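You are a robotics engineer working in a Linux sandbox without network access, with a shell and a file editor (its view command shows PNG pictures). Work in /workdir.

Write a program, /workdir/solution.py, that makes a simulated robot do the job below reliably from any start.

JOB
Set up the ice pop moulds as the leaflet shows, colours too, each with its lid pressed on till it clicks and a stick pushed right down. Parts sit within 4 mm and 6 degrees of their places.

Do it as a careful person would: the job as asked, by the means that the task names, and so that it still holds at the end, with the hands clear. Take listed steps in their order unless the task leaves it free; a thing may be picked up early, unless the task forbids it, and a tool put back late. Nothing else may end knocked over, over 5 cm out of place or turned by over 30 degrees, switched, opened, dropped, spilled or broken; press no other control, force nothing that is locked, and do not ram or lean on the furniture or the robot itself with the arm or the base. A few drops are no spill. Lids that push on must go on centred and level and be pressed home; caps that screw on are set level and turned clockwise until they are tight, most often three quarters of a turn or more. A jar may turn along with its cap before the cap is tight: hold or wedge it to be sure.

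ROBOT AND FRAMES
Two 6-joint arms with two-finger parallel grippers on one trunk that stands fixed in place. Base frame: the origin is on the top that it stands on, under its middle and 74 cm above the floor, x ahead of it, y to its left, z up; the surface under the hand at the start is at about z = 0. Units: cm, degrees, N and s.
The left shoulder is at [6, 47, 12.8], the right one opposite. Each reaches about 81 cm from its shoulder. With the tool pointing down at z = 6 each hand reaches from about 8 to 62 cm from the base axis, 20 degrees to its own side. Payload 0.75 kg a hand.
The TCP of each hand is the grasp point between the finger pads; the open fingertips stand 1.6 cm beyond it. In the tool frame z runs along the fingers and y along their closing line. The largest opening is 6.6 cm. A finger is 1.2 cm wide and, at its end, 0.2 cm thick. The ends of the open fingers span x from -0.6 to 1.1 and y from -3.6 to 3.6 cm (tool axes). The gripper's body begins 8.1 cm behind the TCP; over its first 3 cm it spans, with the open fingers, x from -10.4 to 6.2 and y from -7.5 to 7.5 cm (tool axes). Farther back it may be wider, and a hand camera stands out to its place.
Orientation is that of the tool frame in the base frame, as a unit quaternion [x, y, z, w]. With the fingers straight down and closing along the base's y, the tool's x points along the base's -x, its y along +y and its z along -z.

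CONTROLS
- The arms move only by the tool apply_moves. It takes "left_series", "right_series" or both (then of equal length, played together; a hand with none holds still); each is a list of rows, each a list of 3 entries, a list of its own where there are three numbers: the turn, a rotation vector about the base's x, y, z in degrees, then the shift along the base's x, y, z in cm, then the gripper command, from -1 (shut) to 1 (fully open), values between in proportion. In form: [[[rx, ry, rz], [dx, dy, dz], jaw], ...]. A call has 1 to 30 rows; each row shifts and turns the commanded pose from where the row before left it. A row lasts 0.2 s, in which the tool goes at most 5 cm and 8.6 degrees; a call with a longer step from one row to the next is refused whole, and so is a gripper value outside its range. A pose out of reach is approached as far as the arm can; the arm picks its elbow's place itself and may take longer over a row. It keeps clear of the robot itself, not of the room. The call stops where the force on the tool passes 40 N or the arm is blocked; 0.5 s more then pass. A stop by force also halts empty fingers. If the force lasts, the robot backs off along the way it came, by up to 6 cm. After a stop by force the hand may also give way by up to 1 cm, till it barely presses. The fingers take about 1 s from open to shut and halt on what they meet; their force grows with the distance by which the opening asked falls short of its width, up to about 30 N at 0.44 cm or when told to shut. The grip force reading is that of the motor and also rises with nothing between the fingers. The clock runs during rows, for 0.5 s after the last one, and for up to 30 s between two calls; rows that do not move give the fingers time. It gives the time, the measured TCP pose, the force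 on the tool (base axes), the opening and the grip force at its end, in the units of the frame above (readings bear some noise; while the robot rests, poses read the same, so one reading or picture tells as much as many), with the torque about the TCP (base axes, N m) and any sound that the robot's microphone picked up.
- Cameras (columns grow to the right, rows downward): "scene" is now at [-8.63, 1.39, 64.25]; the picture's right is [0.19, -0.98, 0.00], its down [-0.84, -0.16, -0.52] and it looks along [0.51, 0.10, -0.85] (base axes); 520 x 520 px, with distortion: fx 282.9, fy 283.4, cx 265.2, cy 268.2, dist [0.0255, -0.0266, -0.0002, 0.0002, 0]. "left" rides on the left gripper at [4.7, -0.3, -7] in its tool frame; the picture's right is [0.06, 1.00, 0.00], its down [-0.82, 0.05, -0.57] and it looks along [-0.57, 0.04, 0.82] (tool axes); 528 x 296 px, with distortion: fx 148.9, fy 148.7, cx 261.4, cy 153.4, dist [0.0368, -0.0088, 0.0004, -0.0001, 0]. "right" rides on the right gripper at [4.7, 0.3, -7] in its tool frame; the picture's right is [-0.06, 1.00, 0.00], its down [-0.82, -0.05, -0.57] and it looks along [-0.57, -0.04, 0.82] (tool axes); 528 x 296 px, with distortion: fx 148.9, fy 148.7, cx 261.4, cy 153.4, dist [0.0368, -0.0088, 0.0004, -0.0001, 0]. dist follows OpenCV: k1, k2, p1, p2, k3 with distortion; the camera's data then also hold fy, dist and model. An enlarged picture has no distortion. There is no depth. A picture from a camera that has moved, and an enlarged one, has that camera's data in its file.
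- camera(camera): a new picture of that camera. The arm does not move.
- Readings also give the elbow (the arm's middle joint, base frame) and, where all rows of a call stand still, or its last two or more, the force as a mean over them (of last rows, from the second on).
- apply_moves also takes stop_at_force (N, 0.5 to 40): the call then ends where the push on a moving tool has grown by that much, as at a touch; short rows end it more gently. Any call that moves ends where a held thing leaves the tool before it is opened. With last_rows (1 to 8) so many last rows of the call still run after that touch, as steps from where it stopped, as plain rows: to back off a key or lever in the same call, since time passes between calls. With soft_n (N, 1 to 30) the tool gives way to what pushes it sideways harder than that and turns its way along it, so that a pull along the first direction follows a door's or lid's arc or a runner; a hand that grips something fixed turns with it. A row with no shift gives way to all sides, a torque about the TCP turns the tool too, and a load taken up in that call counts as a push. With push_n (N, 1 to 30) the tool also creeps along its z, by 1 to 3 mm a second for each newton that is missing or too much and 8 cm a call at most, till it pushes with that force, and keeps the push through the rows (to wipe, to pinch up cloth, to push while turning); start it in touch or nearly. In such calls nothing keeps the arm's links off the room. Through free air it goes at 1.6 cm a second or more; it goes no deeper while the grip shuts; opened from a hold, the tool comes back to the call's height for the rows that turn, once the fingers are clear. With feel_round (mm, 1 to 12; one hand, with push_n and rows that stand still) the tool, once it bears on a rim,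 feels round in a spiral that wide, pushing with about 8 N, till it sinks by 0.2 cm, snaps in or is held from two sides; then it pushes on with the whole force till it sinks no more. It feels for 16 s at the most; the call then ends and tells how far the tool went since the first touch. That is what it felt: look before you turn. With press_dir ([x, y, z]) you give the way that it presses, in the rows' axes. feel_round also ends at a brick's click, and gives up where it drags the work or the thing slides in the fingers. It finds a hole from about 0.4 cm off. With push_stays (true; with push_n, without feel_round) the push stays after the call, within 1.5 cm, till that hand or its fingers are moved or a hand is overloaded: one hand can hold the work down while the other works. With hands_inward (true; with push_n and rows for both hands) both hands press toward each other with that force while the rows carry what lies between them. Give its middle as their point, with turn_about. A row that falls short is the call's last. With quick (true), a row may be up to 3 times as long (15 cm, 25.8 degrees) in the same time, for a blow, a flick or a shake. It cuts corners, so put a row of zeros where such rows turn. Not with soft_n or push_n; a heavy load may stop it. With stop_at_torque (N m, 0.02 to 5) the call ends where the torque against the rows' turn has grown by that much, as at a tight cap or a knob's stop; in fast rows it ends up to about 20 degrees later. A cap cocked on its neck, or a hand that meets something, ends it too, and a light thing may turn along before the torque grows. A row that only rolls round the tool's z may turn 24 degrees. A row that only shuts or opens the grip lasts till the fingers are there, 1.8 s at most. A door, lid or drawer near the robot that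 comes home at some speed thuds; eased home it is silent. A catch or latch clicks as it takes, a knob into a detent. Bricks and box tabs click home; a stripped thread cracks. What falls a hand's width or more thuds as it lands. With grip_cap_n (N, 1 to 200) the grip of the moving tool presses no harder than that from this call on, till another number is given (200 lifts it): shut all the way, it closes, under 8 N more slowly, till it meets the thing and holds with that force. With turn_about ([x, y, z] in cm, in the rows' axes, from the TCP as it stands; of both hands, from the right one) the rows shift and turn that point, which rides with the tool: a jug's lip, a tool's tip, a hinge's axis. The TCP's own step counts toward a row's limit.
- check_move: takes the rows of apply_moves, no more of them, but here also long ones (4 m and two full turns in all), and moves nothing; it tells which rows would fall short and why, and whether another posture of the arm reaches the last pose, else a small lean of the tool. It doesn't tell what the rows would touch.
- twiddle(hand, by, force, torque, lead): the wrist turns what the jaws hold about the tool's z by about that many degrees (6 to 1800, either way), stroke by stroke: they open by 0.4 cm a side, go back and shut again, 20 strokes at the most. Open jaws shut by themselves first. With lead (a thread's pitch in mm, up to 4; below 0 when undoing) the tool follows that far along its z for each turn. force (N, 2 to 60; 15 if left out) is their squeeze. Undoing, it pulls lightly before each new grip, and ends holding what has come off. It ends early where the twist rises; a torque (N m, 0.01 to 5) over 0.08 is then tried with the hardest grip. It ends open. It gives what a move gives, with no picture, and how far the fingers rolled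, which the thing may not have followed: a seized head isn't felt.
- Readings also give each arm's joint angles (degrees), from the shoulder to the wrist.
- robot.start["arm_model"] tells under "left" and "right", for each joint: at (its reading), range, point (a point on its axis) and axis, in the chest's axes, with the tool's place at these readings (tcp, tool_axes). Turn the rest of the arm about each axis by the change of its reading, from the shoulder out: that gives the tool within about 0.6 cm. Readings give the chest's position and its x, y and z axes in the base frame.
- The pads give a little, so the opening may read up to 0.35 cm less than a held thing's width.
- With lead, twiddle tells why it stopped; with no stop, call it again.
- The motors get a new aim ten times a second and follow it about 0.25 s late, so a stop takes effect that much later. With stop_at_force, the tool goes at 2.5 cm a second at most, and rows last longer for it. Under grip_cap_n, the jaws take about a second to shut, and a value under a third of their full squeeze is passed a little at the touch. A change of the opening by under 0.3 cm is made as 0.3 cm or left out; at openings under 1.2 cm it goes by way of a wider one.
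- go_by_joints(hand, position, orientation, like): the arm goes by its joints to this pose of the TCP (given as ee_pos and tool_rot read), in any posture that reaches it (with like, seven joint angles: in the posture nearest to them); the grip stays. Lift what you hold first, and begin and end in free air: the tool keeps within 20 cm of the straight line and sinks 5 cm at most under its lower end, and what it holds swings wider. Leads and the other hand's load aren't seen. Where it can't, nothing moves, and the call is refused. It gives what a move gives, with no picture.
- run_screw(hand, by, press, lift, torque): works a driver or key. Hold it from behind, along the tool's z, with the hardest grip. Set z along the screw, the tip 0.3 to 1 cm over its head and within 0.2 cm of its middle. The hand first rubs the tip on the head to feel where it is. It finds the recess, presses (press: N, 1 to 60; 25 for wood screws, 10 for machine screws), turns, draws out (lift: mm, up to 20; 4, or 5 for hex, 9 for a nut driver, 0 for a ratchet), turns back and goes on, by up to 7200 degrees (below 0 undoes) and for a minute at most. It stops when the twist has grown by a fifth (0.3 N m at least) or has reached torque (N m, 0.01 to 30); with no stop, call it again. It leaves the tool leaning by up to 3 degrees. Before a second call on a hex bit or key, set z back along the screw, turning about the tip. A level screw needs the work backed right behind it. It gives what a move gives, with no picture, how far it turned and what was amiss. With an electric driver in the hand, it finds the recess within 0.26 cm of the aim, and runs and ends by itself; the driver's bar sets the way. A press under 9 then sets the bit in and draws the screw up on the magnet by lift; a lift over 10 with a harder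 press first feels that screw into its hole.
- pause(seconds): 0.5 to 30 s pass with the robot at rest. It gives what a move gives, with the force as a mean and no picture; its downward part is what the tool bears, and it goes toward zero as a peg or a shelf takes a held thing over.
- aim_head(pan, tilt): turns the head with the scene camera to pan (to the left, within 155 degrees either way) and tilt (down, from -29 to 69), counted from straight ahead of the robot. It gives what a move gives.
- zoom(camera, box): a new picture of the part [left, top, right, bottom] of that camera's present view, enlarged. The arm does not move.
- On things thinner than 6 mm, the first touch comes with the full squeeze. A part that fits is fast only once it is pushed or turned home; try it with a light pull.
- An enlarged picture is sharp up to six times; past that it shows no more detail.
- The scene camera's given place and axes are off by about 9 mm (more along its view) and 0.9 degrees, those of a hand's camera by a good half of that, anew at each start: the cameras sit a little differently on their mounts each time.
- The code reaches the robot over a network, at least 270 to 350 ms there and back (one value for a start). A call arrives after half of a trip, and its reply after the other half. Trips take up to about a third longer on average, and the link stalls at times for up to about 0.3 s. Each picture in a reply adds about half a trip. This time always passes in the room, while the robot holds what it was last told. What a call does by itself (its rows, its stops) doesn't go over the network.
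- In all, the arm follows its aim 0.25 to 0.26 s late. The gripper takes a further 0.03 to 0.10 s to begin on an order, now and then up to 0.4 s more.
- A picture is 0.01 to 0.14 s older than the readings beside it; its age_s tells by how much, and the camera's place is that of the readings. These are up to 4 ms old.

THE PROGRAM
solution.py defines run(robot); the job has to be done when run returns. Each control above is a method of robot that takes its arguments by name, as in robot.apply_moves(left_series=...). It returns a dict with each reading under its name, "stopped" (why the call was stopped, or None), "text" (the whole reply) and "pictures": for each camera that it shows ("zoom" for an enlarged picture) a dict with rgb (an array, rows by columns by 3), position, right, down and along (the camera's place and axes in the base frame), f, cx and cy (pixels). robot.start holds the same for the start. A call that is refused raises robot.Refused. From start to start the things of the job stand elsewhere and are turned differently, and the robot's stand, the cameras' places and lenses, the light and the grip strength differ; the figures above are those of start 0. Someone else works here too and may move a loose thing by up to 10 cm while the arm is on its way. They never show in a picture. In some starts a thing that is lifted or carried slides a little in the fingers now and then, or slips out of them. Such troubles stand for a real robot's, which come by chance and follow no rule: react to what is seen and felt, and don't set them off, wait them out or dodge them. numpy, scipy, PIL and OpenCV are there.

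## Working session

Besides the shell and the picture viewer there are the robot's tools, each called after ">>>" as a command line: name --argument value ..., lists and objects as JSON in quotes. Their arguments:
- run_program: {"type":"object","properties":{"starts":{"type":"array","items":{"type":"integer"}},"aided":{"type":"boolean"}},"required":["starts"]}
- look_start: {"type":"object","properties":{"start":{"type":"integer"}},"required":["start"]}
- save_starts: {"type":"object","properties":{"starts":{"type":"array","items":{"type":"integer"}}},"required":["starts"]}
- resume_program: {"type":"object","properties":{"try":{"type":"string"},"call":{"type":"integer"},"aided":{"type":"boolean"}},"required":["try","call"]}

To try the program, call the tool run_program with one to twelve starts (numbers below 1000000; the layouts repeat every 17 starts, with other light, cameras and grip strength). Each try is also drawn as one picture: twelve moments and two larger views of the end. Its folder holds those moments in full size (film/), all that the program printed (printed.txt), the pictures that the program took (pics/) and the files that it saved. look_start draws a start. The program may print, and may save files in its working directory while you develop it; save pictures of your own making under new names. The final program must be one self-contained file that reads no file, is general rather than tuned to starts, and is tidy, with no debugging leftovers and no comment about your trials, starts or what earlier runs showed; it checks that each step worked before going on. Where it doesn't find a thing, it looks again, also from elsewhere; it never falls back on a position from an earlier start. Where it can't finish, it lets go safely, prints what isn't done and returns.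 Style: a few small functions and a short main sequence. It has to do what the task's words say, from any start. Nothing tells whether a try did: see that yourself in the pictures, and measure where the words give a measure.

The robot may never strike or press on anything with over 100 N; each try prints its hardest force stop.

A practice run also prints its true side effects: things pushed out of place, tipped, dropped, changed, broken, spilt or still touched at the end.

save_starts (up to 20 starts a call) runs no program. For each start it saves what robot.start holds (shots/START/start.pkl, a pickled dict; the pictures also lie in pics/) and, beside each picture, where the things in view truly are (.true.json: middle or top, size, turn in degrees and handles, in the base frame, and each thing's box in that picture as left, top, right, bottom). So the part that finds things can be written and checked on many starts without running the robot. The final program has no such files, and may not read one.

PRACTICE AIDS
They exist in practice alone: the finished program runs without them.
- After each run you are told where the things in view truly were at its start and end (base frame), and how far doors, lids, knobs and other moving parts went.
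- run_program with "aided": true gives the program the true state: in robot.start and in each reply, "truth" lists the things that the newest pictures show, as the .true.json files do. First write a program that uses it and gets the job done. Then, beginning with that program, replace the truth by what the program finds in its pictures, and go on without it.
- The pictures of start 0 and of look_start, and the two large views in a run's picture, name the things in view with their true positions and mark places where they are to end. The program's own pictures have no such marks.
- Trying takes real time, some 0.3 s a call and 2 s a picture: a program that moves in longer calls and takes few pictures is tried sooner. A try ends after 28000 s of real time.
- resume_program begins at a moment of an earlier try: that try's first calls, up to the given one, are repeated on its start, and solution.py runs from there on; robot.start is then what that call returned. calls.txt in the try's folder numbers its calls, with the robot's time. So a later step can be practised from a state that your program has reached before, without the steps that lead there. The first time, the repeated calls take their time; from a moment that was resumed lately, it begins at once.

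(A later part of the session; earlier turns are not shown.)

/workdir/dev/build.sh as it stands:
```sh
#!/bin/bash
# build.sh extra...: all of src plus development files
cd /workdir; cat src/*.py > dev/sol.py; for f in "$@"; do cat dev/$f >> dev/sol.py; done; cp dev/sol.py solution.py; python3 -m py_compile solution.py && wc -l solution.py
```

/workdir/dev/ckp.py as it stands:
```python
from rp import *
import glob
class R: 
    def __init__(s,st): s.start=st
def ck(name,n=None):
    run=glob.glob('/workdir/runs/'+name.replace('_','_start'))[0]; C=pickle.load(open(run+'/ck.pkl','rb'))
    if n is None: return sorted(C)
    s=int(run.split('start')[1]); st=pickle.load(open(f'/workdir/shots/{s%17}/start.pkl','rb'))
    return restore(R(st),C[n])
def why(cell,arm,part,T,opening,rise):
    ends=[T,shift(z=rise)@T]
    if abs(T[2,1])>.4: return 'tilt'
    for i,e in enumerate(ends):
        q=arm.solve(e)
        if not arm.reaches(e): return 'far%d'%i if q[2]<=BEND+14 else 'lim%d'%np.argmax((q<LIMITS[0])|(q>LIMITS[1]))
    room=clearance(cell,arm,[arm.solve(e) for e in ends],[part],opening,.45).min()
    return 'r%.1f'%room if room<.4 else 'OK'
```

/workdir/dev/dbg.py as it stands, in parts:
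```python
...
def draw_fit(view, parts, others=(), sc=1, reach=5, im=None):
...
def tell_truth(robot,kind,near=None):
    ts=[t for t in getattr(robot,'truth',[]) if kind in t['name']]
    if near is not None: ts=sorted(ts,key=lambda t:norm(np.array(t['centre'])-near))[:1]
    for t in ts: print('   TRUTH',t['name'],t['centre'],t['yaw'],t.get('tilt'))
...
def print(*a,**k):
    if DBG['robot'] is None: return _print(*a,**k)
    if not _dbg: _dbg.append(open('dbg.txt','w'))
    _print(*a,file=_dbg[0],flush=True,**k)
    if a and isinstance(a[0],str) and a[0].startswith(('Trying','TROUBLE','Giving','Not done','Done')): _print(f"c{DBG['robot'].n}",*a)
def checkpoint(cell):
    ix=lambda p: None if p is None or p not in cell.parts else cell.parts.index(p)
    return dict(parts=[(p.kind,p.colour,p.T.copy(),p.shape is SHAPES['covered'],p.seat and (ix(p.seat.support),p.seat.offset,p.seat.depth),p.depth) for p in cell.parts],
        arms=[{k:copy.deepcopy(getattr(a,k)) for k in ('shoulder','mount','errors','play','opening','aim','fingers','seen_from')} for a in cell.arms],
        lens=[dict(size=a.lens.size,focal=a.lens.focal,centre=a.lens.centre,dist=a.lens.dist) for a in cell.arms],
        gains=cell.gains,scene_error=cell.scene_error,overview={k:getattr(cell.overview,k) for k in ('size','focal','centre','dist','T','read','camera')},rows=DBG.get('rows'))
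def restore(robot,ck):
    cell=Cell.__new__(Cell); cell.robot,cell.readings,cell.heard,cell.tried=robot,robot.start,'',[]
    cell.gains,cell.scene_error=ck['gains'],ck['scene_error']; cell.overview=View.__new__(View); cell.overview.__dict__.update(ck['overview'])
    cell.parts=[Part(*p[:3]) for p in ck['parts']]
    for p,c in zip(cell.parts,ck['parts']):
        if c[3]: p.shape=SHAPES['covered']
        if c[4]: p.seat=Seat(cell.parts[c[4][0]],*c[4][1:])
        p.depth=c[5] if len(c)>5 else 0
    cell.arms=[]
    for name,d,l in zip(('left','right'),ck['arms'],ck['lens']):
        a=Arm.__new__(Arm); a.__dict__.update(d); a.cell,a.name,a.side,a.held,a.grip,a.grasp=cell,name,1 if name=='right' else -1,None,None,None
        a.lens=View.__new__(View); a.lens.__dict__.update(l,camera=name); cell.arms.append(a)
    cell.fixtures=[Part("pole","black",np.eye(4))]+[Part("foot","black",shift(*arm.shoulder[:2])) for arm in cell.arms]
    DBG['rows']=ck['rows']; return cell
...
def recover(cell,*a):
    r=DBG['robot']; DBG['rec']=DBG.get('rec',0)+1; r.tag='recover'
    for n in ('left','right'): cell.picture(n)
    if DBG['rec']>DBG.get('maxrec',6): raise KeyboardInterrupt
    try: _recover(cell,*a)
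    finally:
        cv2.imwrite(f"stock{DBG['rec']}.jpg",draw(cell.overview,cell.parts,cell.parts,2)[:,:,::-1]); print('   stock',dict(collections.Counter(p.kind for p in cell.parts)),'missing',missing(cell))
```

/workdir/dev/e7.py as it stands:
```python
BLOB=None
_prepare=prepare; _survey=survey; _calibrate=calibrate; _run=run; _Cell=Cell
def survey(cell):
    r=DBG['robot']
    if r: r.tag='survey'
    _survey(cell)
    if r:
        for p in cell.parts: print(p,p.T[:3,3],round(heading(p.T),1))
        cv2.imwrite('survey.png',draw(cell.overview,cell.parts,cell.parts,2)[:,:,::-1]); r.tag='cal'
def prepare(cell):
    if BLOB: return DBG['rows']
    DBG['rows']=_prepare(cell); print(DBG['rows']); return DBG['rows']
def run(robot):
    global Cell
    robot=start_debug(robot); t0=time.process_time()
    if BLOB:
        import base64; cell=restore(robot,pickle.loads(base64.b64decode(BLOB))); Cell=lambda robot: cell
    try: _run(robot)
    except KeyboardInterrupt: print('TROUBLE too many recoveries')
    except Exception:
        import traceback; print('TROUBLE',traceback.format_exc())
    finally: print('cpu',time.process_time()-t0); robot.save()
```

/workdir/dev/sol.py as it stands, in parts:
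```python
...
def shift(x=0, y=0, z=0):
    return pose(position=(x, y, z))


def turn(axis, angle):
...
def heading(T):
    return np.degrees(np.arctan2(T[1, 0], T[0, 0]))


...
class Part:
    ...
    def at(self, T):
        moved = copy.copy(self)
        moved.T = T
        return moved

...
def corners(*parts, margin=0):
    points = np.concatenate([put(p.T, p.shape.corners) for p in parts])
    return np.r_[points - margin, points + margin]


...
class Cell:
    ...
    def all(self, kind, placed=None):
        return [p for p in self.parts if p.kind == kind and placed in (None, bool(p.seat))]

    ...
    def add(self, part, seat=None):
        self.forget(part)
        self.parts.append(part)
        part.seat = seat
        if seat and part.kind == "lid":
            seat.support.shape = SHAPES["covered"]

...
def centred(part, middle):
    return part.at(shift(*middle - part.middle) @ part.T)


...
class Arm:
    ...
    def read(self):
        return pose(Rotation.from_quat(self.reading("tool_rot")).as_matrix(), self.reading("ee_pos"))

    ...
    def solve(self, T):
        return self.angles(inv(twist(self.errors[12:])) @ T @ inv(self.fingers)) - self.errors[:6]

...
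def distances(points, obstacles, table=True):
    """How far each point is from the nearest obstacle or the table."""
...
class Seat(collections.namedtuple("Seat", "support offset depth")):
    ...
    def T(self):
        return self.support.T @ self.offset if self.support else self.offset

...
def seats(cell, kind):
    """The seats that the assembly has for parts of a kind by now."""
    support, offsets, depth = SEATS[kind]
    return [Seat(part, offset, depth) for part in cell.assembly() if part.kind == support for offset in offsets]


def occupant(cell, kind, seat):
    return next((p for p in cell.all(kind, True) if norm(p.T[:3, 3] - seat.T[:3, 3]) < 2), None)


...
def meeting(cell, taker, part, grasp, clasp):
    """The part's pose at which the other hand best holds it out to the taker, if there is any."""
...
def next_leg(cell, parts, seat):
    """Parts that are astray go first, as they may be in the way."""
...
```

View /workdir/dev/a.png

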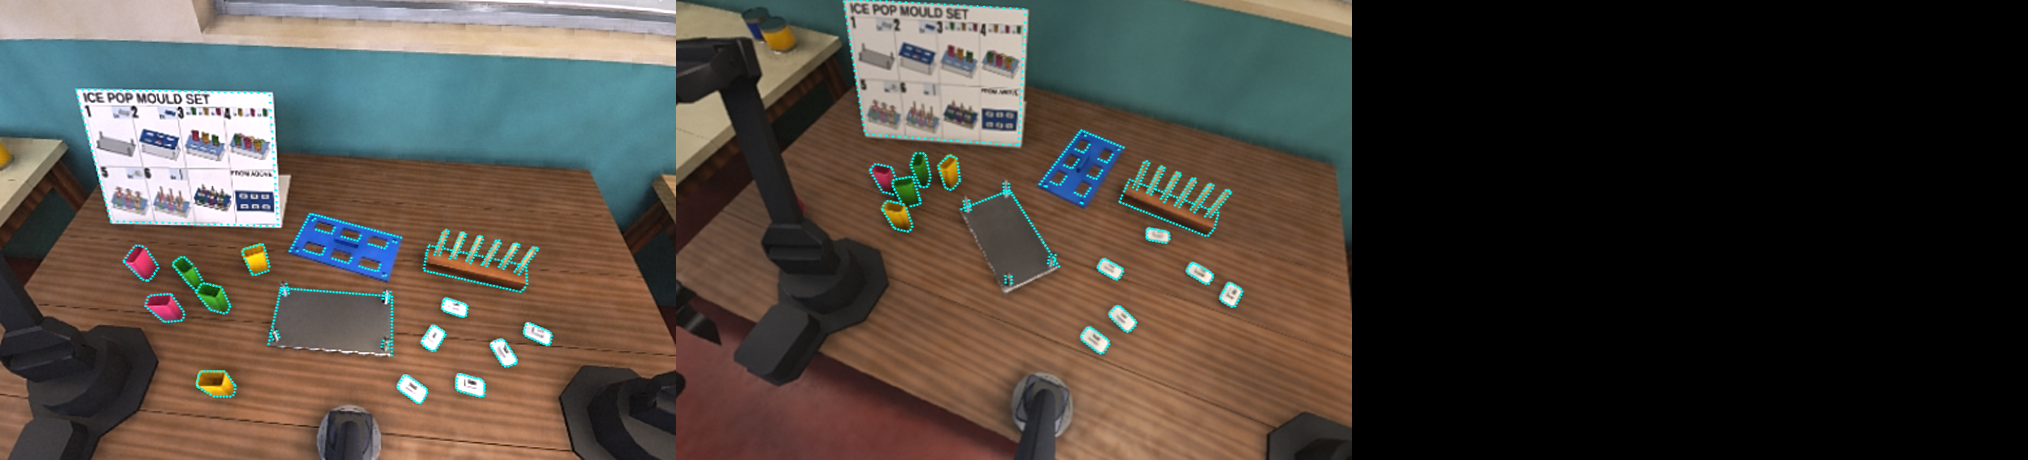

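```bash
cd /workdir/dev; python3 - <<'E'
import re
s=open('dbg.py').read()
s=s.replace("p.seat.offset,p.seat.depth),p.depth) for p","p.seat.offset,p.seat.depth),p.depth,p.astray) for p")
s=s.replace("        p.depth=c[5] if len(c)>5 else 0\n","        p.depth=c[5] if len(c)>5 else 0; p.astray=len(c)>6 and c[6]\n")
s=s.replace("DBG.get('maxrec',6)","DBG.get('maxrec',14)")
s+='''
_make_out=make_out; MADE=[]
def make_out(cell,views,kind,colour,point,radius):
    r=DBG['robot']; t=time.process_time(); p=_make_out(cell,views,kind,colour,point,radius)
    if r:
        MADE.append(dict(views=[(v.n,v.T.copy(),v.gains) for v in views],kind=kind,colour=colour,point=point,radius=radius,ck=checkpoint(cell),found=p and p.T.copy()))
        pickle.dump(MADE,open('made.pkl','wb'))
        ims=[cv2.resize(draw_fit(v,[p] if p else [],cell.parts,1),None,fx=296/v.rgb.shape[0],fy=296/v.rgb.shape[0]) for v in views]; im=np.hstack(ims)
        cv2.putText(im,f"m{len(MADE)} c{r.n} {kind}",(3,14),0,.5,(255,255,0),1); cv2.imwrite(f"m{len(MADE):02d}.jpg",im[:,:,::-1],[1,88])
        print('   MADE',len(MADE),'c',r.n,p and (p.middle,p.T[:3,2],round(heading(p.T)),p.astray,p.depth),'cpu',round(time.process_time()-t,1)); tell_truth(r,{'stick':'pop stick','mould':colour}.get(kind,kind),p.middle if p else point)
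    return p
'''
open('dbg.py','w').write(s)
E
./build.sh dbg.py e7.py; cat > t2.py <<'E'
from ckp import *
import time
print(ck('023_244'))
E
python3 t2.py; grep -n CARRY ../runs/023_start244/dbg.txt
```

```text
1790 solution.py
[91, 117, 143, 167, 193, 218, 244, 268, 303, 334, 362, 397, 419, 442, 468, 498]
51:CARRY blue holder c 91 t 141.4
66:CARRY green mould c 117 t 188.1
82:CARRY yellow mould c 143 t 236.4
98:CARRY pink mould c 167 t 284.2
114:CARRY yellow mould c 193 t 337.7
130:CARRY pink mould c 218 t 387.7
146:CARRY green mould c 244 t 449.3
162:CARRY white lid c 268 t 495.9
184:CARRY white lid c 303 t 538.5
205:CARRY white lid c 334 t 583.0
226:CARRY white lid c 362 t 620.4
248:CARRY white lid c 397 t 668.8
264:CARRY white lid c 419 t 718.7
281:CARRY white lid c 442 t 763.5
300:CARRY white lid c 468 t 793.0
319:CARRY white lid c 498 t 838.5
```

```bash
cd /workdir/dev; cat > t2.py <<'E'
from ckp import *
import time
rng=np.random.default_rng(int(sys.argv[2]) if len(sys.argv)>2 else 0)
kind=sys.argv[1]
n={'lid':303,'mould':167,'stick':498}[kind]
for trial in range(8):
    cell=ck('023_244',n)
    if kind=='stick':
        for s in seats(cell,'lid'):
            if not occupant(cell,'lid',s):
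                p=cell.all('lid',False)[0]; p.T=s.T; cell.add(p,s)
    part=cell.all(kind,False)[0]
    while True:
        xy=rng.uniform([10,-35],[52,35]); 
        if distances(np.array([[*xy,1]]),[p for p in cell.parts+cell.fixtures if p is not part],False)[0]>6: break
    R={'lid':turn('x',180),'mould':turn('x',88),'stick':turn('x',90)}[kind]
    q=centred(part.at(turn('z',rng.uniform(0,360))@R),np.r_[xy,0]); part.T=shift(z=-corners(q)[:,2].min())@q.T; part.astray=True
    seat=[s for s in seats(cell,kind) if not occupant(cell,kind,s)][0]
    t=time.process_time()
    try: leg=next_leg(cell,[part],seat)
    except Trouble as e: print(kind,xy,'NONE',round(time.process_time()-t,1)); continue
    g=leg.arm.other
    print(kind,xy,leg.arm.name,'grasp',leg.grasp.width,round(leg.grasp.cost,2),'clasp',leg.clasp.width,round(leg.clasp.cost,2),'direct' if leg.seat.support else 'stop',leg.meeting[:3,3],g.solve(leg.meeting@leg.clasp.T).round(),leg.arm.solve(leg.meeting@leg.grasp.T).round(),round(time.process_time()-t,1))
E
python3 t2.py lid; python3 t2.py mould; python3 t2.py stick
```

```text
lid [ 44.27 -34.81] left grasp 1.3 0.0 clasp 4.86 0.0 direct [44.   -1.05 24.  ] [  34.   26.   89.  108.   58. -133.] [ 33.  25.  90. 108.  59. -49.] 0.2
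lid [11.41 16.08] right grasp 1.3 0.0 clasp 4.86 0.0 stop [44.    1.05 24.  ] [ 34.  26.  89. 109.  58. -49.] [  33.   25.   91.  108.   59. -133.] 0.3
lid [46.25  2.9 ] right grasp 1.3 0.0 clasp 4.86 0.2 stop [43.88  1.04 23.93] [ 32.  29.  82.  98.  63. -56.] [  32.   28.   83.   98.   63. -140.] 0.2
lid [37.18  8.08] right grasp 1.3 0.0 clasp 4.86 0.0 stop [44.    1.05 24.  ] [ 34.  26.  89. 109.  58. -49.] [  33.   25.   91.  108.   59. -133.] 1.9
lid [ 32.06 -13.28] left grasp 1.3 0.0 clasp 4.86 0.0 direct [44.   -1.05 24.  ] [  34.   26.   89.  108.   58. -133.] [ 33.  25.  90. 108.  59. -49.] 0.2
lid [47.36 30.38] right grasp 1.3 0.0 clasp 4.86 0.0 stop [44.    1.05 24.  ] [ 34.  26.  89. 109.  58. -49.] [  33.   25.   91.  108.   59. -133.] 0.2
lid [13.53 23.29] right grasp 1.3 0.0 clasp 4.86 0.0 stop [44.    1.05 24.  ] [ 34.  26.  89. 109.  58. -49.] [  33.   25.   91.  108.   59. -133.] 0.2
lid [ 18.34 -28.65] left grasp 1.3 0.0 clasp 4.86 0.2 direct [43.88 -1.04 23.93] [ 33.  29.  82.  98.  63. -49.] [  32.   28.   83.   98.   63. -146.] 1.9
mould [ 44.27 -34.81] left grasp 2.6 0.0 clasp 4.17 0.4 direct [32.   -2.65 21.35] [ 50.   8.  89.  37.  49. 127.] [  49.    7.   85.   36.   54. -146.] 0.2
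mould [11.41 16.08] right grasp 2.6 1.44 clasp 4.17 0.4 direct [ 17.33 -14.71  21.71] [  82.   27.   60.  -14.   48. -131.] [ 37. -16. 111.  47.  76.   7.] 0.2
mould [46.25  2.9 ] right grasp 2.6 1.44 clasp 4.17 0.66 direct [42.14  2.7  22.17] [ 38.  23.  71.  48.  57. 140.] [36. 26. 62. 46. 63. 36.] 0.2
mould [51.2  12.99] right grasp 2.6 1.44 clasp 4.17 0.55 direct [19.09  2.44 21.31] [ 60.   5.  90.  36.  62. 143.] [74. -3. 95. -6. 49. 97.] 0.2
mould [ 32.06 -13.28] left grasp 2.6 0.0 clasp 4.17 0.4 direct [32.   -2.65 21.35] [ 50.   9.  88.  37.  50. -52.] [  49.    7.   85.   36.   54. -146.] 0.2
mould [47.36 30.38] right grasp 2.6 1.44 clasp 4.17 0.4 direct [ 17.33 -14.71  21.71] [  82.   27.   60.  -14.   48. -131.] [ 37. -16. 111.  47.  76.   7.] 0.2
mould [13.53 23.29] right grasp 2.6 1.44 clasp 4.17 0.4 direct [ 17.33 -14.71  21.71] [  82.   27.   60.  -14.   48. -131.] [ 37. -16. 111.  47.  76.   7.] 0.2
mould [20.05 26.35] right grasp 2.6 1.44 clasp 4.17 0.55 direct [30.14  1.83 21.31] [ 52.  11.  82.  29.  56. -19.] [50. 13. 74. 28. 63. 39.] 0.2
stick [ 36.75 -16.11] left grasp 0.2 0.0 clasp 1.0 0.0 direct [32.   -4.03 19.97] [ 50.   8.  87.  36.  51. 129.] [  48.    5.   86.   36.   56. -146.] 0.2
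stick [10.69 21.93] right grasp 0.2 1.44 clasp 1.0 0.2 direct [17.17  2.78 19.9 ] [67. -0. 94. 20. 50. -2.] [63. -1. 90. 21. 56. 52.] 0.2
stick [ 44.27 -34.81] left grasp 0.2 0.0 clasp 1.0 0.0 direct [32.   -4.03 19.97] [ 50.   8.  87.  36.  51. 129.] [  48.    5.   86.   36.   56. -146.] 0.2
stick [17.38 25.42] right grasp 0.2 1.44 clasp 1.0 0.0 direct [18.89 20.37 20.51] [ 39. -19. 117.  48.  73. 120.] [ 79.  22.  62. -11.  51. 110.] 0.3
stick [22.59 -5.41] right grasp 0.2 1.44 clasp 1.0 0.0 direct [29.15  3.49 20.51] [ 50.   9.  86.  36.  52. -26.] [46.  9. 81. 36. 58. 38.] 0.3
stick [37.18  8.08] right grasp 0.2 1.44 clasp 1.0 0.0 direct [18.89 20.37 20.51] [ 39. -19. 117.  48.  73. 120.] [ 79.  22.  62. -11.  51. 110.] 0.3
stick [38.91 -7.78] left grasp 0.2 0.0 clasp 1.0 0.0 direct [32.   -4.03 19.97] [ 50.   8.  87.  36.  51. 129.] [  48.    5.   86.   36.   56. -146.] 0.3
stick [40.3   1.77] right grasp 0.2 1.44 clasp 1.0 0.0 direct [18.89 20.37 20.51] [ 39. -19. 117.  48.  73. 120.] [ 79.  22.  62. -11.  51. 110.] 0.3
```

>>> run_program --starts '[242,244,247,300,301,302,303,304,305]' --aided true

```text
start 242: the program ran to its end; ended at 153 s after 83 calls; force stops 0; side effects: pm holder is still touched; picture: runs/024_start242/film.png
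truly, at the start (base frame, cm): ice pop mould stand middle [22.7, 5.3, 3.1], turned 174.0 degrees; mould holder middle [50.1, 6.3, 1.2], turned 63.0 degrees; pink ice pop mould middle [20.6, 47.5, 3.6], turned 133.0 degrees; yellow ice pop mould middle [24.0, 17.9, 3.6], turned 26.0 degrees; green ice pop mould middle [13.0, 25.9, 3.6], turned 128.0 degrees; green ice pop mould middle [27.7, 40.6, 3.6], turned 77.0 degrees; pink ice pop mould middle [27.1, 49.8, 3.6], turned -178.0 degrees; yellow ice pop mould middle [37.4, 26.6, 3.6], turned 53.0 degrees; ice pop stick middle [52.3, -18.3, 6.3], turned -103.0 degrees; ice pop stick middle [51.8, -21.6, 6.3], turned -103.0 degrees; ice pop stick middle [51.1, -25.0, 6.3], turned -103.0 degrees; ice pop stick middle [50.1, -28.2, 6.3], turned -103.0 degrees; ice pop stick middle [49.6, -31.6, 6.3], turned -103.0 degrees; ice pop stick middle [48.9, -34.9, 6.3], turned -103.0 degrees; mould lid middle [17.9, -13.8, 1.1], turned -35.0 degrees; mould lid middle [21.2, -24.2, 1.1], turned -87.0 degrees
truly, at the end (base frame, cm): ice pop mould stand middle [22.7, 5.3, 3.1], turned 174.0 degrees; mould holder middle [22.8, 5.5, 13.4], turned 175.0 degrees; pink ice pop mould middle [20.6, 47.5, 3.6], turned 133.0 degrees; yellow ice pop mould middle [24.0, 17.9, 3.6], turned 26.0 degrees; green ice pop mould middle [13.0, 25.9, 3.6], turned 128.0 degrees; green ice pop mould middle [27.7, 40.6, 3.6], turned 77.0 degrees; pink ice pop mould middle [27.1, 49.8, 3.6], turned -178.0 degrees; yellow ice pop mould middle [37.4, 26.6, 3.6], turned 53.0 degrees; ice pop stick middle [52.3, -18.3, 6.3], turned -103.0 degrees; ice pop stick middle [51.8, -21.6, 6.3], turned -103.0 degrees; ice pop stick middle [51.1, -25.0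, 6.3], turned -103.0 degrees; ice pop stick middle [50.1, -28.2, 6.3], turned -103.0 degrees; ice pop stick middle [49.6, -31.6, 6.3], turned -103.0 degrees; ice pop stick middle [48.9, -34.9, 6.3], turned -103.0 degrees; mould lid middle [17.9, -13.8, 1.1], turned -35.0 degrees; mould lid middle [21.2, -24.2, 1.1], turned -87.0 degrees
c79 Trying again: the stand is not where it was.
c83 TROUBLE Traceback (most recent call last):
  File "solution.py", line 1645, in run
    assemble(cell, rows)
    ~~~~~~~~^^^^^^^^^^^^
  File "solution.py", line 1601, in assemble
    persist(mount, cell, "holder", "blue", *seats(cell, "holder"))
    ~~~~~~~^^^^^^^^^^^^^^^^^^^^^^^^^^^^^^^^^^^^^^^^^^^^^^^^^^^^^^^
  File "solution.py", line 1551, in persist
    recover(cell)
    ~~~~~~~^^^^^^
  File "solution.py", line 1755, in recover
    try: _recover(cell,*a)
         ~~~~~~~~^^^^^^^^^
  File "solution.py", line 1541, in recover
    empty_hand(cell, arm)
    ~~~~~~~~~~^^^^^^^^^^^
  File "solution.py", line 1530, in empty_hand
    set_down(cell, arm, min(spots, key=lambda s: 4 * s[1] + awkwardness(cell, arm, None, s[0] @ inv(arm.grip), 0, 4))[0])
                        ~~~^^^^^^^^^^^^^^^^^^^^^^^^^^^^^^^^^^^^^^^^^^^^^^^^^^^^^^^^^^^^^^^^^^^^^^^^^^^^^^^^^^^^^^^^^^
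ValueError: min() iterable argument is empty

During handling of the above exception, another exception occurred:

Traceback (most recent call last):
  File "solution.py", line 1786, in run
    try: _run(robot)
         ~~~~^^^^^^^
  File "solution.py", line 1651, in run
    withdraw(cell)
    ~~~~~~~~^^^^^^
  File "solution.py", line 1634, in withdraw
    step(cell, arm)
    ~~~~^^^^^^^^^^^
  File "solution.py", line 1530, in empty_hand
    set_down(cell, arm, min(spots, key=lambda s: 4 * s[1] + awkwardness(cell, arm, None, s[0] @ inv(arm.grip), 0, 4))[0])
                        ~~~^^^^^^^^^^^^^^^^^^^^^^^^^^^^^^^^^^^^^^^^^^^^^^^^^^^^^^^^^^^^^^^^^^^^^^^^^^^^^^^^^^^^^^^^^^
ValueError: min() iterable argument is empty

start 244: the program ran to its end; ended at 2409 s after 1236 calls; force stops 0; side effects: none; picture: runs/024_start244/film.png
truly, at the start (base frame, cm): ice pop mould stand middle [29.9, 18.8, 3.1], turned -131.0 degrees; mould holder middle [57.4, 9.2, 1.2], turned -10.0 degrees; pink ice pop mould middle [18.1, 65.8, 3.6], turned 25.0 degrees; yellow ice pop mould middle [23.8, 42.0, 3.6], turned 97.0 degrees; green ice pop mould middle [30.6, 43.8, 3.6], turned 126.0 degrees; green ice pop mould middle [37.7, 44.3, 3.6], turned -162.0 degrees; pink ice pop mould middle [31.9, 50.4, 3.6], turned -83.0 degrees; yellow ice pop mould middle [39.6, 37.6, 3.6], turned -10.0 degrees; ice pop stick middle [51.8, -4.5, 6.3], turned -96.0 degrees; ice pop stick middle [51.7, -7.9, 6.3], turned -96.0 degrees; ice pop stick middle [51.3, -11.2, 6.3], turned -96.0 degrees; ice pop stick middle [50.7, -14.6, 6.3], turned -96.0 degrees; ice pop stick middle [50.6, -18.0, 6.3], turned -96.0 degrees; ice pop stick middle [50.2, -21.4, 6.3], turned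 -96.0 degrees; mould lid middle [14.7, -5.5, 1.1], turned -108.0 degrees; mould lid middle [20.8, -9.5, 1.1], turned -116.0 degrees
truly, at the end (base frame, cm): ice pop mould stand middle [29.9, 18.8, 3.1], turned -131.0 degrees; mould holder middle [29.9, 18.9, 6.2], turned -131.0 degrees; pink ice pop mould middle [27.2, 21.2, 4.4], turned -131.0 degrees; yellow ice pop mould middle [22.8, 15.8, 4.4], turned 49.0 degrees; green ice pop mould middle [31.7, 26.2, 4.4], turned 49.0 degrees; green ice pop mould middle [27.9, 11.6, 4.4], turned -131.0 degrees; pink ice pop mould middle [36.9, 22.0, 4.4], turned -131.0 degrees; yellow ice pop mould middle [32.4, 16.8, 4.4], turned -131.0 degrees; ice pop stick middle [36.0, -0.4, 0.5], turned 0.0 degrees; ice pop stick middle [36.9, 22.0, 6.9], turned 49.0 degrees; ice pop stick middle [24.0, -6.3, 0.1], turned -179.0 degrees; ice pop stick middle [18.0, 6.5, 0.1], turned 179.0 degrees; ice pop stick middle [8.4, 5.2, 0.1], turned 19.0 degrees; mould lid middle [31.7, 26.2, 8.5], turned -131.0 degrees; mould lid middle [27.2, 21.2, 8.5], turned -131.0 degrees; mould lid middle [22.8, 15.8, 8.5], turned -130.0 degrees
c269 Trying again: the green mould has slipped out of the fingers.
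c381 Trying again: the fingers did not get hold of the white lid.
c586 Trying again: no clear way for the arm.
c589 Trying again: no clear way for the arm.
c676 Trying again: no clear way for the arm.
c679 Trying again: no clear way for the arm.
c785 Trying again: no clear way for the arm.
c788 Trying again: no clear way for the arm.
c887 Trying again: no clear way for the arm.
c890 Trying again: no clear way for the arm.
c992 Trying again: no clear way for the arm.
c1069 Trying again: no clear way for the arm.
c1072 Trying again: no clear way for the arm.
c1220 Trying again: no clear way for the arm.
c1223 Trying again: no clear way for the arm.
c1236 Not done: 4 of 6 sticks.
c1236 TROUBLE too many recoveries

start 247: the program ran to its end; ended at 3669 s after 1405 calls; force stops 0; side effects: none; picture: runs/024_start247/film.png
truly, at the start (base frame, cm): ice pop mould stand middle [22.7, 9.8, 3.1], turned -151.0 degrees; mould holder middle [56.9, 9.4, 1.2], turned -19.0 degrees; pink ice pop mould middle [26.1, 60.4, 3.6], turned 91.0 degrees; yellow ice pop mould middle [15.4, 27.8, 3.6], turned -100.0 degrees; green ice pop mould middle [23.7, 31.0, 3.6], turned -74.0 degrees; green ice pop mould middle [34.9, 28.0, 3.6], turned 129.0 degrees; pink ice pop mould middle [27.0, 42.7, 3.6], turned -62.0 degrees; yellow ice pop mould middle [42.9, 36.4, 3.6], turned -78.0 degrees; ice pop stick middle [55.4, -5.9, 6.3], turned -82.0 degrees; ice pop stick middle [56.1, -9.2, 6.3], turned -82.0 degrees; ice pop stick middle [56.6, -12.6, 6.3], turned -82.0 degrees; ice pop stick middle [56.9, -16.0, 6.3], turned -82.0 degrees; ice pop stick middle [57.6, -19.3, 6.3], turned -82.0 degrees; ice pop stick middle [58.1, -22.7, 6.3], turned -82.0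 degrees; mould lid middle [14.2, -8.7, 1.1], turned -72.0 degrees; mould lid middle [28.9, -20.9, 1.1], turned -103.0 degrees
truly, at the end (base frame, cm): ice pop mould stand middle [22.7, 9.8, 3.1], turned -151.0 degrees; mould holder middle [22.8, 9.9, 6.2], turned -151.0 degrees; pink ice pop mould middle [30.4, 10.4, 4.4], turned 29.0 degrees; yellow ice pop mould middle [15.1, 9.6, 4.4], turned -151.0 degrees; green ice pop mould middle [26.9, 16.3, 4.4], turned -151.0 degrees; green ice pop mould middle [18.4, 3.7, 4.4], turned 29.0 degrees; pink ice pop mould middle [21.1, 12.8, 4.4], turned 29.0 degrees; yellow ice pop mould middle [24.4, 7.0, 4.4], turned 29.0 degrees; ice pop stick middle [23.6, -1.6, 0.1], turned 93.0 degrees; ice pop stick middle [17.6, -4.1, 0.2], turned -71.0 degrees; ice pop stick middle [20.9, -21.7, 0.1], turned -12.0 degrees; ice pop stick middle [7.4, 4.0, 0.5], turned 136.0 degrees; mould lid middle [26.9, 16.3, 8.5], turned -151.0 degrees; mould lid middle [24.4, 7.0, 8.5], turned -150.0 degrees; mould lid middle [18.4, 3.7, 8.5], turned 29.0 degrees; mould lid middle [30.4, 10.4, 8.5], turned 29.0 degrees
c466 Trying again: the fingers did not get hold of the wood stick.
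c627 Trying again: the fingers did not get hold of the wood stick.
c799 Trying again: the fingers did not get hold of the wood stick.
c974 Trying again: the holder is not where it was.
c1017 Trying again: the holder is not where it was.
c1095 Trying again: no clear way for the arm.
c1205 Trying again: the wood stick has slipped out of the fingers.
c1254 Trying again: the fingers did not get hold of the wood stick.
c1285 Trying again: the holder is not where it was.
c1360 Trying again: no hand can bring a wood stick to its place.
c1371 Trying again: no hand can bring a wood stick to its place.
c1379 Trying again: no hand can bring a wood stick to its place.
c1387 Trying again: no hand can bring a wood stick to its place.
c1395 Trying again: no hand can bring a wood stick to its place.
c1403 Trying again: no hand can bring a wood stick to its place.
c1405 Not done: 4 of 6 sticks.
c1405 TROUBLE too many recoveries

start 300: the program ran to its end; ended at 1362 s after 712 calls; force stops 0; side effects: none; picture: runs/024_start300/film.png
truly, at the start (base frame, cm): ice pop mould stand middle [28.2, 1.4, 3.1], turned -155.0 degrees; mould holder middle [60.5, -9.0, 1.2], turned 156.0 degrees; pink ice pop mould middle [14.5, 36.0, 3.6], turned 141.0 degrees; yellow ice pop mould middle [14.2, 18.0, 3.6], turned -91.0 degrees; green ice pop mould middle [23.1, 32.8, 3.6], turned 155.0 degrees; green ice pop mould middle [25.2, 18.4, 3.6], turned -112.0 degrees; pink ice pop mould middle [31.5, 36.9, 3.6], turned 37.0 degrees; yellow ice pop mould middle [40.7, 22.2, 3.6], turned -101.0 degrees; ice pop stick middle [49.7, -25.7, 6.3], turned -94.0 degrees; ice pop stick middle [49.8, -29.1, 6.3], turned -94.0 degrees; ice pop stick middle [49.5, -32.5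, 6.3], turned -94.0 degrees; ice pop stick middle [49.1, -35.9, 6.3], turned -94.0 degrees; ice pop stick middle [49.1, -39.3, 6.3], turned -94.0 degrees; ice pop stick middle [48.9, -42.7, 6.3], turned -94.0 degrees; mould lid middle [22.2, -27.7, 1.1], turned 17.0 degrees; mould lid middle [28.0, -38.1, 1.1], turned -94.0 degrees
truly, at the end (base frame, cm): ice pop mould stand middle [28.2, 1.4, 3.1], turned -155.0 degrees; mould holder middle [28.1, 1.4, 6.2], turned -155.0 degrees; pink ice pop mould middle [26.6, 4.5, 4.4], turned 26.0 degrees; yellow ice pop mould middle [20.5, 1.4, 4.4], turned -155.0 degrees; green ice pop mould middle [32.9, 7.4, 4.4], turned 26.0 degrees; green ice pop mould middle [23.4, -4.7, 4.4], turned 25.0 degrees; pink ice pop mould middle [35.8, 1.3, 4.4], turned -154.0 degrees; yellow ice pop mould middle [29.5, -1.8, 4.4], turned 25.0 degrees; ice pop stick middle [23.3, -4.7, 6.9], turned 25.0 degrees; ice pop stick middle [20.4, 1.4, 6.9], turned 26.0 degrees; ice pop stick middle [29.5, -1.8, 6.9], turned -155.0 degrees; ice pop stick middle [26.5, 4.5, 6.9], turned -154.0 degrees; ice pop stick middle [35.8, 1.3, 6.9], turned -154.0 degrees; ice pop stick middle [32.8, 7.5, 6.9], turned -153.0 degrees; mould lid middle [29.5, -1.8, 8.5], turned -154.0 degrees; mould lid middle [20.5, 1.4, 8.5], turned -154.0 degrees
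c71 Trying again: the fingers did not get hold of the blue holder.
c712 Done: six moulds stand in the holder with lids and sticks.

start 301: the program ran to its end; ended at 1099 s after 591 calls; force stops 0; side effects: none; picture: runs/024_start301/film.png
truly, at the start (base frame, cm): ice pop mould stand middle [18.5, 0.2, 3.1], turned -67.0 degrees; mould holder middle [41.7, 1.6, 1.2], turned -105.0 degrees; pink ice pop mould middle [30.1, 30.0, 3.6], turned 126.0 degrees; yellow ice pop mould middle [21.6, 23.7, 3.6], turned 150.0 degrees; green ice pop mould middle [36.1, 40.4, 3.6], turned 41.0 degrees; green ice pop mould middle [42.2, 30.3, 3.6], turned -48.0 degrees; pink ice pop mould middle [52.1, 32.9, 3.6], turned -31.0 degrees; yellow ice pop mould middle [34.7, 22.1, 3.6], turned 79.0 degrees; ice pop stick middle [50.6, -16.5, 6.3], turned -95.0 degrees; ice pop stick middle [50.6, -19.9, 6.3], turned -95.0 degrees; ice pop stick middle [50.3, -23.3, 6.3], turned -95.0 degrees; ice pop stick middle [49.7, -26.6, 6.3], turned -95.0 degrees; ice pop stick middle [49.7, -30.1, 6.3], turned -95.0 degrees; ice pop stick middle [49.3, -33.4, 6.3], turned -95.0 degrees; mould lid middle [21.6, -24.3, 1.1], turned -83.0 degrees; mould lid middle [28.5, -27.7, 1.1], turned -108.0 degrees
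truly, at the end (base frame, cm): ice pop mould stand middle [18.5, 0.2, 3.1], turned -67.0 degrees; mould holder middle [18.4, 0.1, 6.2], turned -67.0 degrees; pink ice pop mould middle [19.0, 7.7, 4.4], turned -66.0 degrees; yellow ice pop mould middle [21.5, 1.3, 4.4], turned -67.0 degrees; green ice pop mould middle [12.6, 5.0, 4.4], turned -66.0 degrees; green ice pop mould middle [24.2, -4.9, 4.4], turned 113.0 degrees; pink ice pop mould middle [15.3, -1.4, 4.4], turned -67.0 degrees; yellow ice pop mould middle [17.9, -7.6, 4.4], turned -67.0 degrees; ice pop stick middle [18.0, -7.7, 6.9], turned 113.0 degrees; ice pop stick middle [24.2, -5.0, 6.9], turned 114.0 degrees; ice pop stick middle [15.3, -1.4, 6.9], turned -67.0 degrees; ice pop stick middle [21.4, 1.3, 6.9], turned 113.0 degrees; ice pop stick middle [12.7, 5.1, 6.9], turned -66.0 degrees; ice pop stick middle [19.0, 7.6, 6.9], turned -66.0 degrees; mould lid middle [15.3, -1.4, 8.5], turned -67.0 degrees; mould lid middle [24.2, -4.9, 8.5], turned -67.0 degrees
c314 Trying again: the fingers did not get hold of the white lid.
c591 Done: six moulds stand in the holder with lids and sticks.

start 302: the program ran to its end; ended at 1052 s after 597 calls; force stops 0; side effects: none; picture: runs/024_start302/film.png
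truly, at the start (base frame, cm): ice pop mould stand middle [21.3, 5.0, 3.1], turned -90.0 degrees; mould holder middle [45.1, -0.1, 1.2], turned 38.0 degrees; pink ice pop mould middle [0.1, 27.3, 3.6], turned 121.0 degrees; yellow ice pop mould middle [1.7, 13.9, 3.6], turned -11.0 degrees; green ice pop mould middle [7.0, 26.7, 3.6], turned -23.0 degrees; green ice pop mould middle [36.8, 17.1, 3.6], turned 129.0 degrees; pink ice pop mould middle [23.0, 38.9, 3.6], turned -156.0 degrees; yellow ice pop mould middle [23.9, 28.7, 3.6], turned 119.0 degrees; ice pop stick middle [42.8, -17.9, 6.3], turned -114.0 degrees; ice pop stick middle [41.7, -21.1, 6.3], turned -114.0 degrees; ice pop stick middle [40.3, -24.2, 6.3], turned -114.0 degrees; ice pop stick middle [38.6, -27.2, 6.3], turned -114.0 degrees; ice pop stick middle [37.5, -30.4, 6.3], turned -114.0 degrees; ice pop stick middle [36.1, -33.5, 6.3], turned -114.0 degrees; mould lid middle [5.7, -10.8, 1.1], turned 135.0 degrees; mould lid middle [23.1, -17.5, 1.1], turned -92.0 degrees
truly, at the end (base frame, cm): ice pop mould stand middle [21.3, 4.7, 3.1], turned -90.0 degrees; mould holder middle [21.4, 4.7, 6.2], turned 90.0 degrees; pink ice pop mould middle [24.8, 11.6, 4.4], turned 90.0 degrees; yellow ice pop mould middle [24.8, 4.9, 4.4], turned -90.0 degrees; green ice pop mould middle [18.0, 11.5, 4.4], turned 90.0 degrees; green ice pop mould middle [24.8, -2.2, 4.4], turned 90.0 degrees; pink ice pop mould middle [18.0, 4.6, 4.4], turned -90.0 degrees; yellow ice pop mould middle [18.0, -2.2, 4.4], turned 90.0 degrees; ice pop stick middle [18.0, -2.2, 6.9], turned -90.0 degrees; ice pop stick middle [24.8, -2.2, 6.9], turned -90.0 degrees; ice pop stick middle [18.0, 4.6, 6.9], turned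 -89.0 degrees; ice pop stick middle [24.9, 4.8, 6.9], turned -89.0 degrees; ice pop stick middle [18.1, 11.5, 6.9], turned -90.0 degrees; ice pop stick middle [24.7, 11.6, 6.9], turned -90.0 degrees; mould lid middle [24.8, 11.6, 8.5], turned 90.0 degrees; mould lid middle [24.8, 4.9, 8.5], turned -90.0 degrees
c597 Done: six moulds stand in the holder with lids and sticks.

start 303: the program ran to its end; ended at 1136 s after 641 calls; force stops 0; side effects: none; picture: runs/024_start303/film.png
truly, at the start (base frame, cm): ice pop mould stand middle [25.6, 2.5, 3.1], turned -52.0 degrees; mould holder middle [55.5, -1.3, 1.2], turned 10.0 degrees; pink ice pop mould middle [21.4, 35.0, 3.6], turned 107.0 degrees; yellow ice pop mould middle [25.6, 24.3, 3.6], turned -50.0 degrees; green ice pop mould middle [27.8, 32.5, 3.6], turned -96.0 degrees; green ice pop mould middle [41.6, 36.3, 3.6], turned -88.0 degrees; pink ice pop mould middle [36.5, 46.5, 3.6], turned -136.0 degrees; yellow ice pop mould middle [31.7, 22.7, 3.6], turned -92.0 degrees; ice pop stick middle [47.8, -18.4, 6.3], turned -108.0 degrees; ice pop stick middle [47.0, -21.7, 6.3], turned -108.0 degrees; ice pop stick middle [46.0, -25.0, 6.3], turned -108.0 degrees; ice pop stick middle [44.7, -28.2, 6.3], turned -108.0 degrees; ice pop stick middle [43.9, -31.5, 6.3], turned -108.0 degrees; ice pop stick middle [42.9, -34.7, 6.3], turned -108.0 degrees; mould lid middle [28.0, -17.6, 1.1], turned 102.0 degrees; mould lid middle [21.7, -27.0, 1.1], turned -55.0 degrees
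truly, at the end (base frame, cm): ice pop mould stand middle [25.6, 2.5, 3.1], turned -52.0 degrees; mould holder middle [25.6, 2.6, 6.2], turned 128.0 degrees; pink ice pop mould middle [22.9, 0.4, 4.4], turned -52.0 degrees; yellow ice pop mould middle [28.2, 4.7, 4.4], turned -52.0 degrees; green ice pop mould middle [32.5, -0.5, 4.4], turned 128.0 degrees; green ice pop mould middle [18.7, 5.9, 4.4], turned -51.0 degrees; pink ice pop mould middle [24.0, 10.0, 4.4], turned 128.0 degrees; yellow ice pop mould middle [27.0, -4.9, 4.4], turned 128.0 degrees; ice pop stick middle [23.0, 0.4, 6.9], turned 127.0 degrees; ice pop stick middle [32.5, -0.5, 6.9], turned -52.0 degrees; ice pop stick middle [18.7, 6.0, 6.9], turned -51.0 degrees; ice pop stick middle [28.2, 4.7, 6.9], turned 128.0 degrees; ice pop stick middle [12.5, -15.0, 0.1], turned -110.0 degrees; ice pop stick middle [24.0, 10.1, 6.9], turned 128.0 degrees; mould lid middle [28.2, 4.7, 8.5], turned 128.0 degrees; mould lid middle [22.9, 0.4, 8.5], turned 127.0 degrees
c427 Trying again: the wood stick has slipped out of the fingers.
c594 Trying again: no hand can bring a wood stick to its place.
c601 Trying again: no hand can bring a wood stick to its place.
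c606 Trying again: no hand can bring a wood stick to its place.
c611 Trying again: no hand can bring a wood stick to its place.
c616 Trying again: no hand can bring a wood stick to its place.
c621 Trying again: no hand can bring a wood stick to its place.
c626 Trying again: no hand can bring a wood stick to its place.
c631 Trying again: no hand can bring a wood stick to its place.
c636 Trying again: no hand can bring a wood stick to its place.
c641 Trying again: no hand can bring a wood stick to its place.
c641 Giving up: a step has gone wrong too often.
c641 Not done: 1 of 6 sticks.

start 304: the program ran to its end; ended at 1438 s after 790 calls; force stops 0; side effects: none; picture: runs/024_start304/film.png
truly, at the start (base frame, cm): ice pop mould stand middle [23.0, 13.3, 3.1], turned -174.0 degrees; mould holder middle [48.5, 13.3, 1.2], turned -85.0 degrees; pink ice pop mould middle [23.3, 50.1, 3.6], turned -123.0 degrees; yellow ice pop mould middle [23.5, 27.8, 3.6], turned -62.0 degrees; green ice pop mould middle [24.2, 35.2, 3.6], turned 73.0 degrees; green ice pop mould middle [37.5, 41.0, 3.6], turned -24.0 degrees; pink ice pop mould middle [29.1, 53.5, 3.6], turned -82.0 degrees; yellow ice pop mould middle [39.7, 31.3, 3.6], turned 84.0 degrees; ice pop stick middle [46.8, -4.0, 6.3], turned -86.0 degrees; ice pop stick middle [47.3, -7.4, 6.3], turned -86.0 degrees; ice pop stick middle [47.5, -10.8, 6.3], turned -86.0 degrees; ice pop stick middle [47.5, -14.2, 6.3], turned -86.0 degrees; ice pop stick middle [47.9, -17.6, 6.3], turned -86.0 degrees; ice pop stick middle [48.2, -21.0, 6.3], turned -86.0 degrees; mould lid middle [24.1, -3.5, 1.1], turned 167.0 degrees; mould lid middle [39.9, -18.6, 1.1], turned -75.0 degrees
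truly, at the end (base frame, cm): ice pop mould stand middle [23.0, 13.3, 3.1], turned -174.0 degrees; mould holder middle [23.0, 13.3, 6.2], turned -174.0 degrees; pink ice pop mould middle [22.7, 16.7, 4.4], turned 6.0 degrees; yellow ice pop mould middle [15.9, 16.0, 4.4], turned -175.0 degrees; green ice pop mould middle [29.3, 17.5, 4.4], turned 6.0 degrees; green ice pop mould middle [16.5, 9.2, 4.4], turned -176.0 degrees; pink ice pop mould middle [30.2, 10.6, 4.4], turned -174.0 degrees; yellow ice pop mould middle [23.3, 10.0, 4.4], turned 6.0 degrees; ice pop stick middle [29.3, 17.5, 6.9], turned 6.0 degrees; ice pop stick middle [22.7, 16.8, 6.9], turned 7.0 degrees; ice pop stick middle [30.2, 10.6, 6.9], turned 6.0 degrees; ice pop stick middle [16.6, 9.2, 6.9], turned 4.0 degrees; ice pop stick middle [23.2, 10.0, 6.9], turned 6.0 degrees; ice pop stick middle [15.9, 16.0, 6.9], turned 3.0 degrees; mould lid middle [29.3, 17.5, 8.5], turned 6.0 degrees; mould lid middle [23.3, 10.0, 8.5], turned 6.0 degrees
c342 Trying again: the fingers did not get hold of the white lid.
c371 Trying again: the fingers did not get hold of the white lid.
c790 Done: six moulds stand in the holder with lids and sticks.

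start 305: the program ran to its end; ended at 1357 s after 681 calls; force stops 0; side effects: none; picture: runs/024_start305/film.png
truly, at the start (base frame, cm): ice pop mould stand middle [23.3, -2.7, 3.1], turned -6.0 degrees; mould holder middle [55.5, -20.7, 1.2], turned -60.0 degrees; pink ice pop mould middle [20.3, 17.7, 3.6], turned 163.0 degrees; yellow ice pop mould middle [33.2, 9.0, 3.6], turned -20.0 degrees; green ice pop mould middle [29.9, 14.9, 3.6], turned 163.0 degrees; green ice pop mould middle [43.1, 10.0, 3.6], turned 88.0 degrees; pink ice pop mould middle [31.2, 23.2, 3.6], turned 8.0 degrees; yellow ice pop mould middle [36.8, -14.2, 3.6], turned -3.0 degrees; ice pop stick middle [49.9, -38.6, 6.3], turned -81.0 degrees; ice pop stick middle [50.7, -41.9, 6.3], turned -81.0 degrees; ice pop stick middle [51.2, -45.3, 6.3], turned -81.0 degrees; ice pop stick middle [51.5, -48.7, 6.3], turned -81.0 degrees; ice pop stick middle [52.3, -52.0, 6.3], turned -81.0 degrees; ice pop stick middle [52.9, -55.3, 6.3], turned -81.0 degrees; mould lid middle [35.7, -28.0, 1.1], turned -108.0 degrees; mould lid middle [29.8, -46.3, 1.1], turned -62.0 degrees
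truly, at the end (base frame, cm): ice pop mould stand middle [23.3, -2.7, 3.1], turned -6.0 degrees; mould holder middle [23.3, -2.7, 6.2], turned -6.0 degrees; pink ice pop mould middle [16.8, 1.3, 4.4], turned 174.0 degrees; yellow ice pop mould middle [23.5, 0.6, 4.4], turned -7.0 degrees; green ice pop mould middle [30.4, 0.0, 4.4], turned -5.0 degrees; green ice pop mould middle [16.0, -5.5, 4.4], turned 174.0 degrees; pink ice pop mould middle [22.9, -6.2, 4.4], turned 174.0 degrees; yellow ice pop mould middle [29.6, -6.9, 4.4], turned 174.0 degrees; ice pop stick middle [16.0, -5.5, 6.9], turned 174.0 degrees; ice pop stick middle [23.0, -6.3, 6.9], turned -6.0 degrees; ice pop stick middle [16.9, 1.3, 6.9], turned -6.0 degrees; ice pop stick middle [23.6, 0.7, 6.9], turned 173.0 degrees; mould lid middle [23.5, 0.6, 8.5], turned -7.0 degrees; mould lid middle [29.6, -6.9, 8.5], turned -6.0 degrees; mould lid middle [16.0, -5.5, 8.5], turned -6.0 degrees; mould lid middle [30.4, 0.0, 8.5], turned -6.0 degrees
c681 Done: six moulds stand in the holder with lids and sticks.
```

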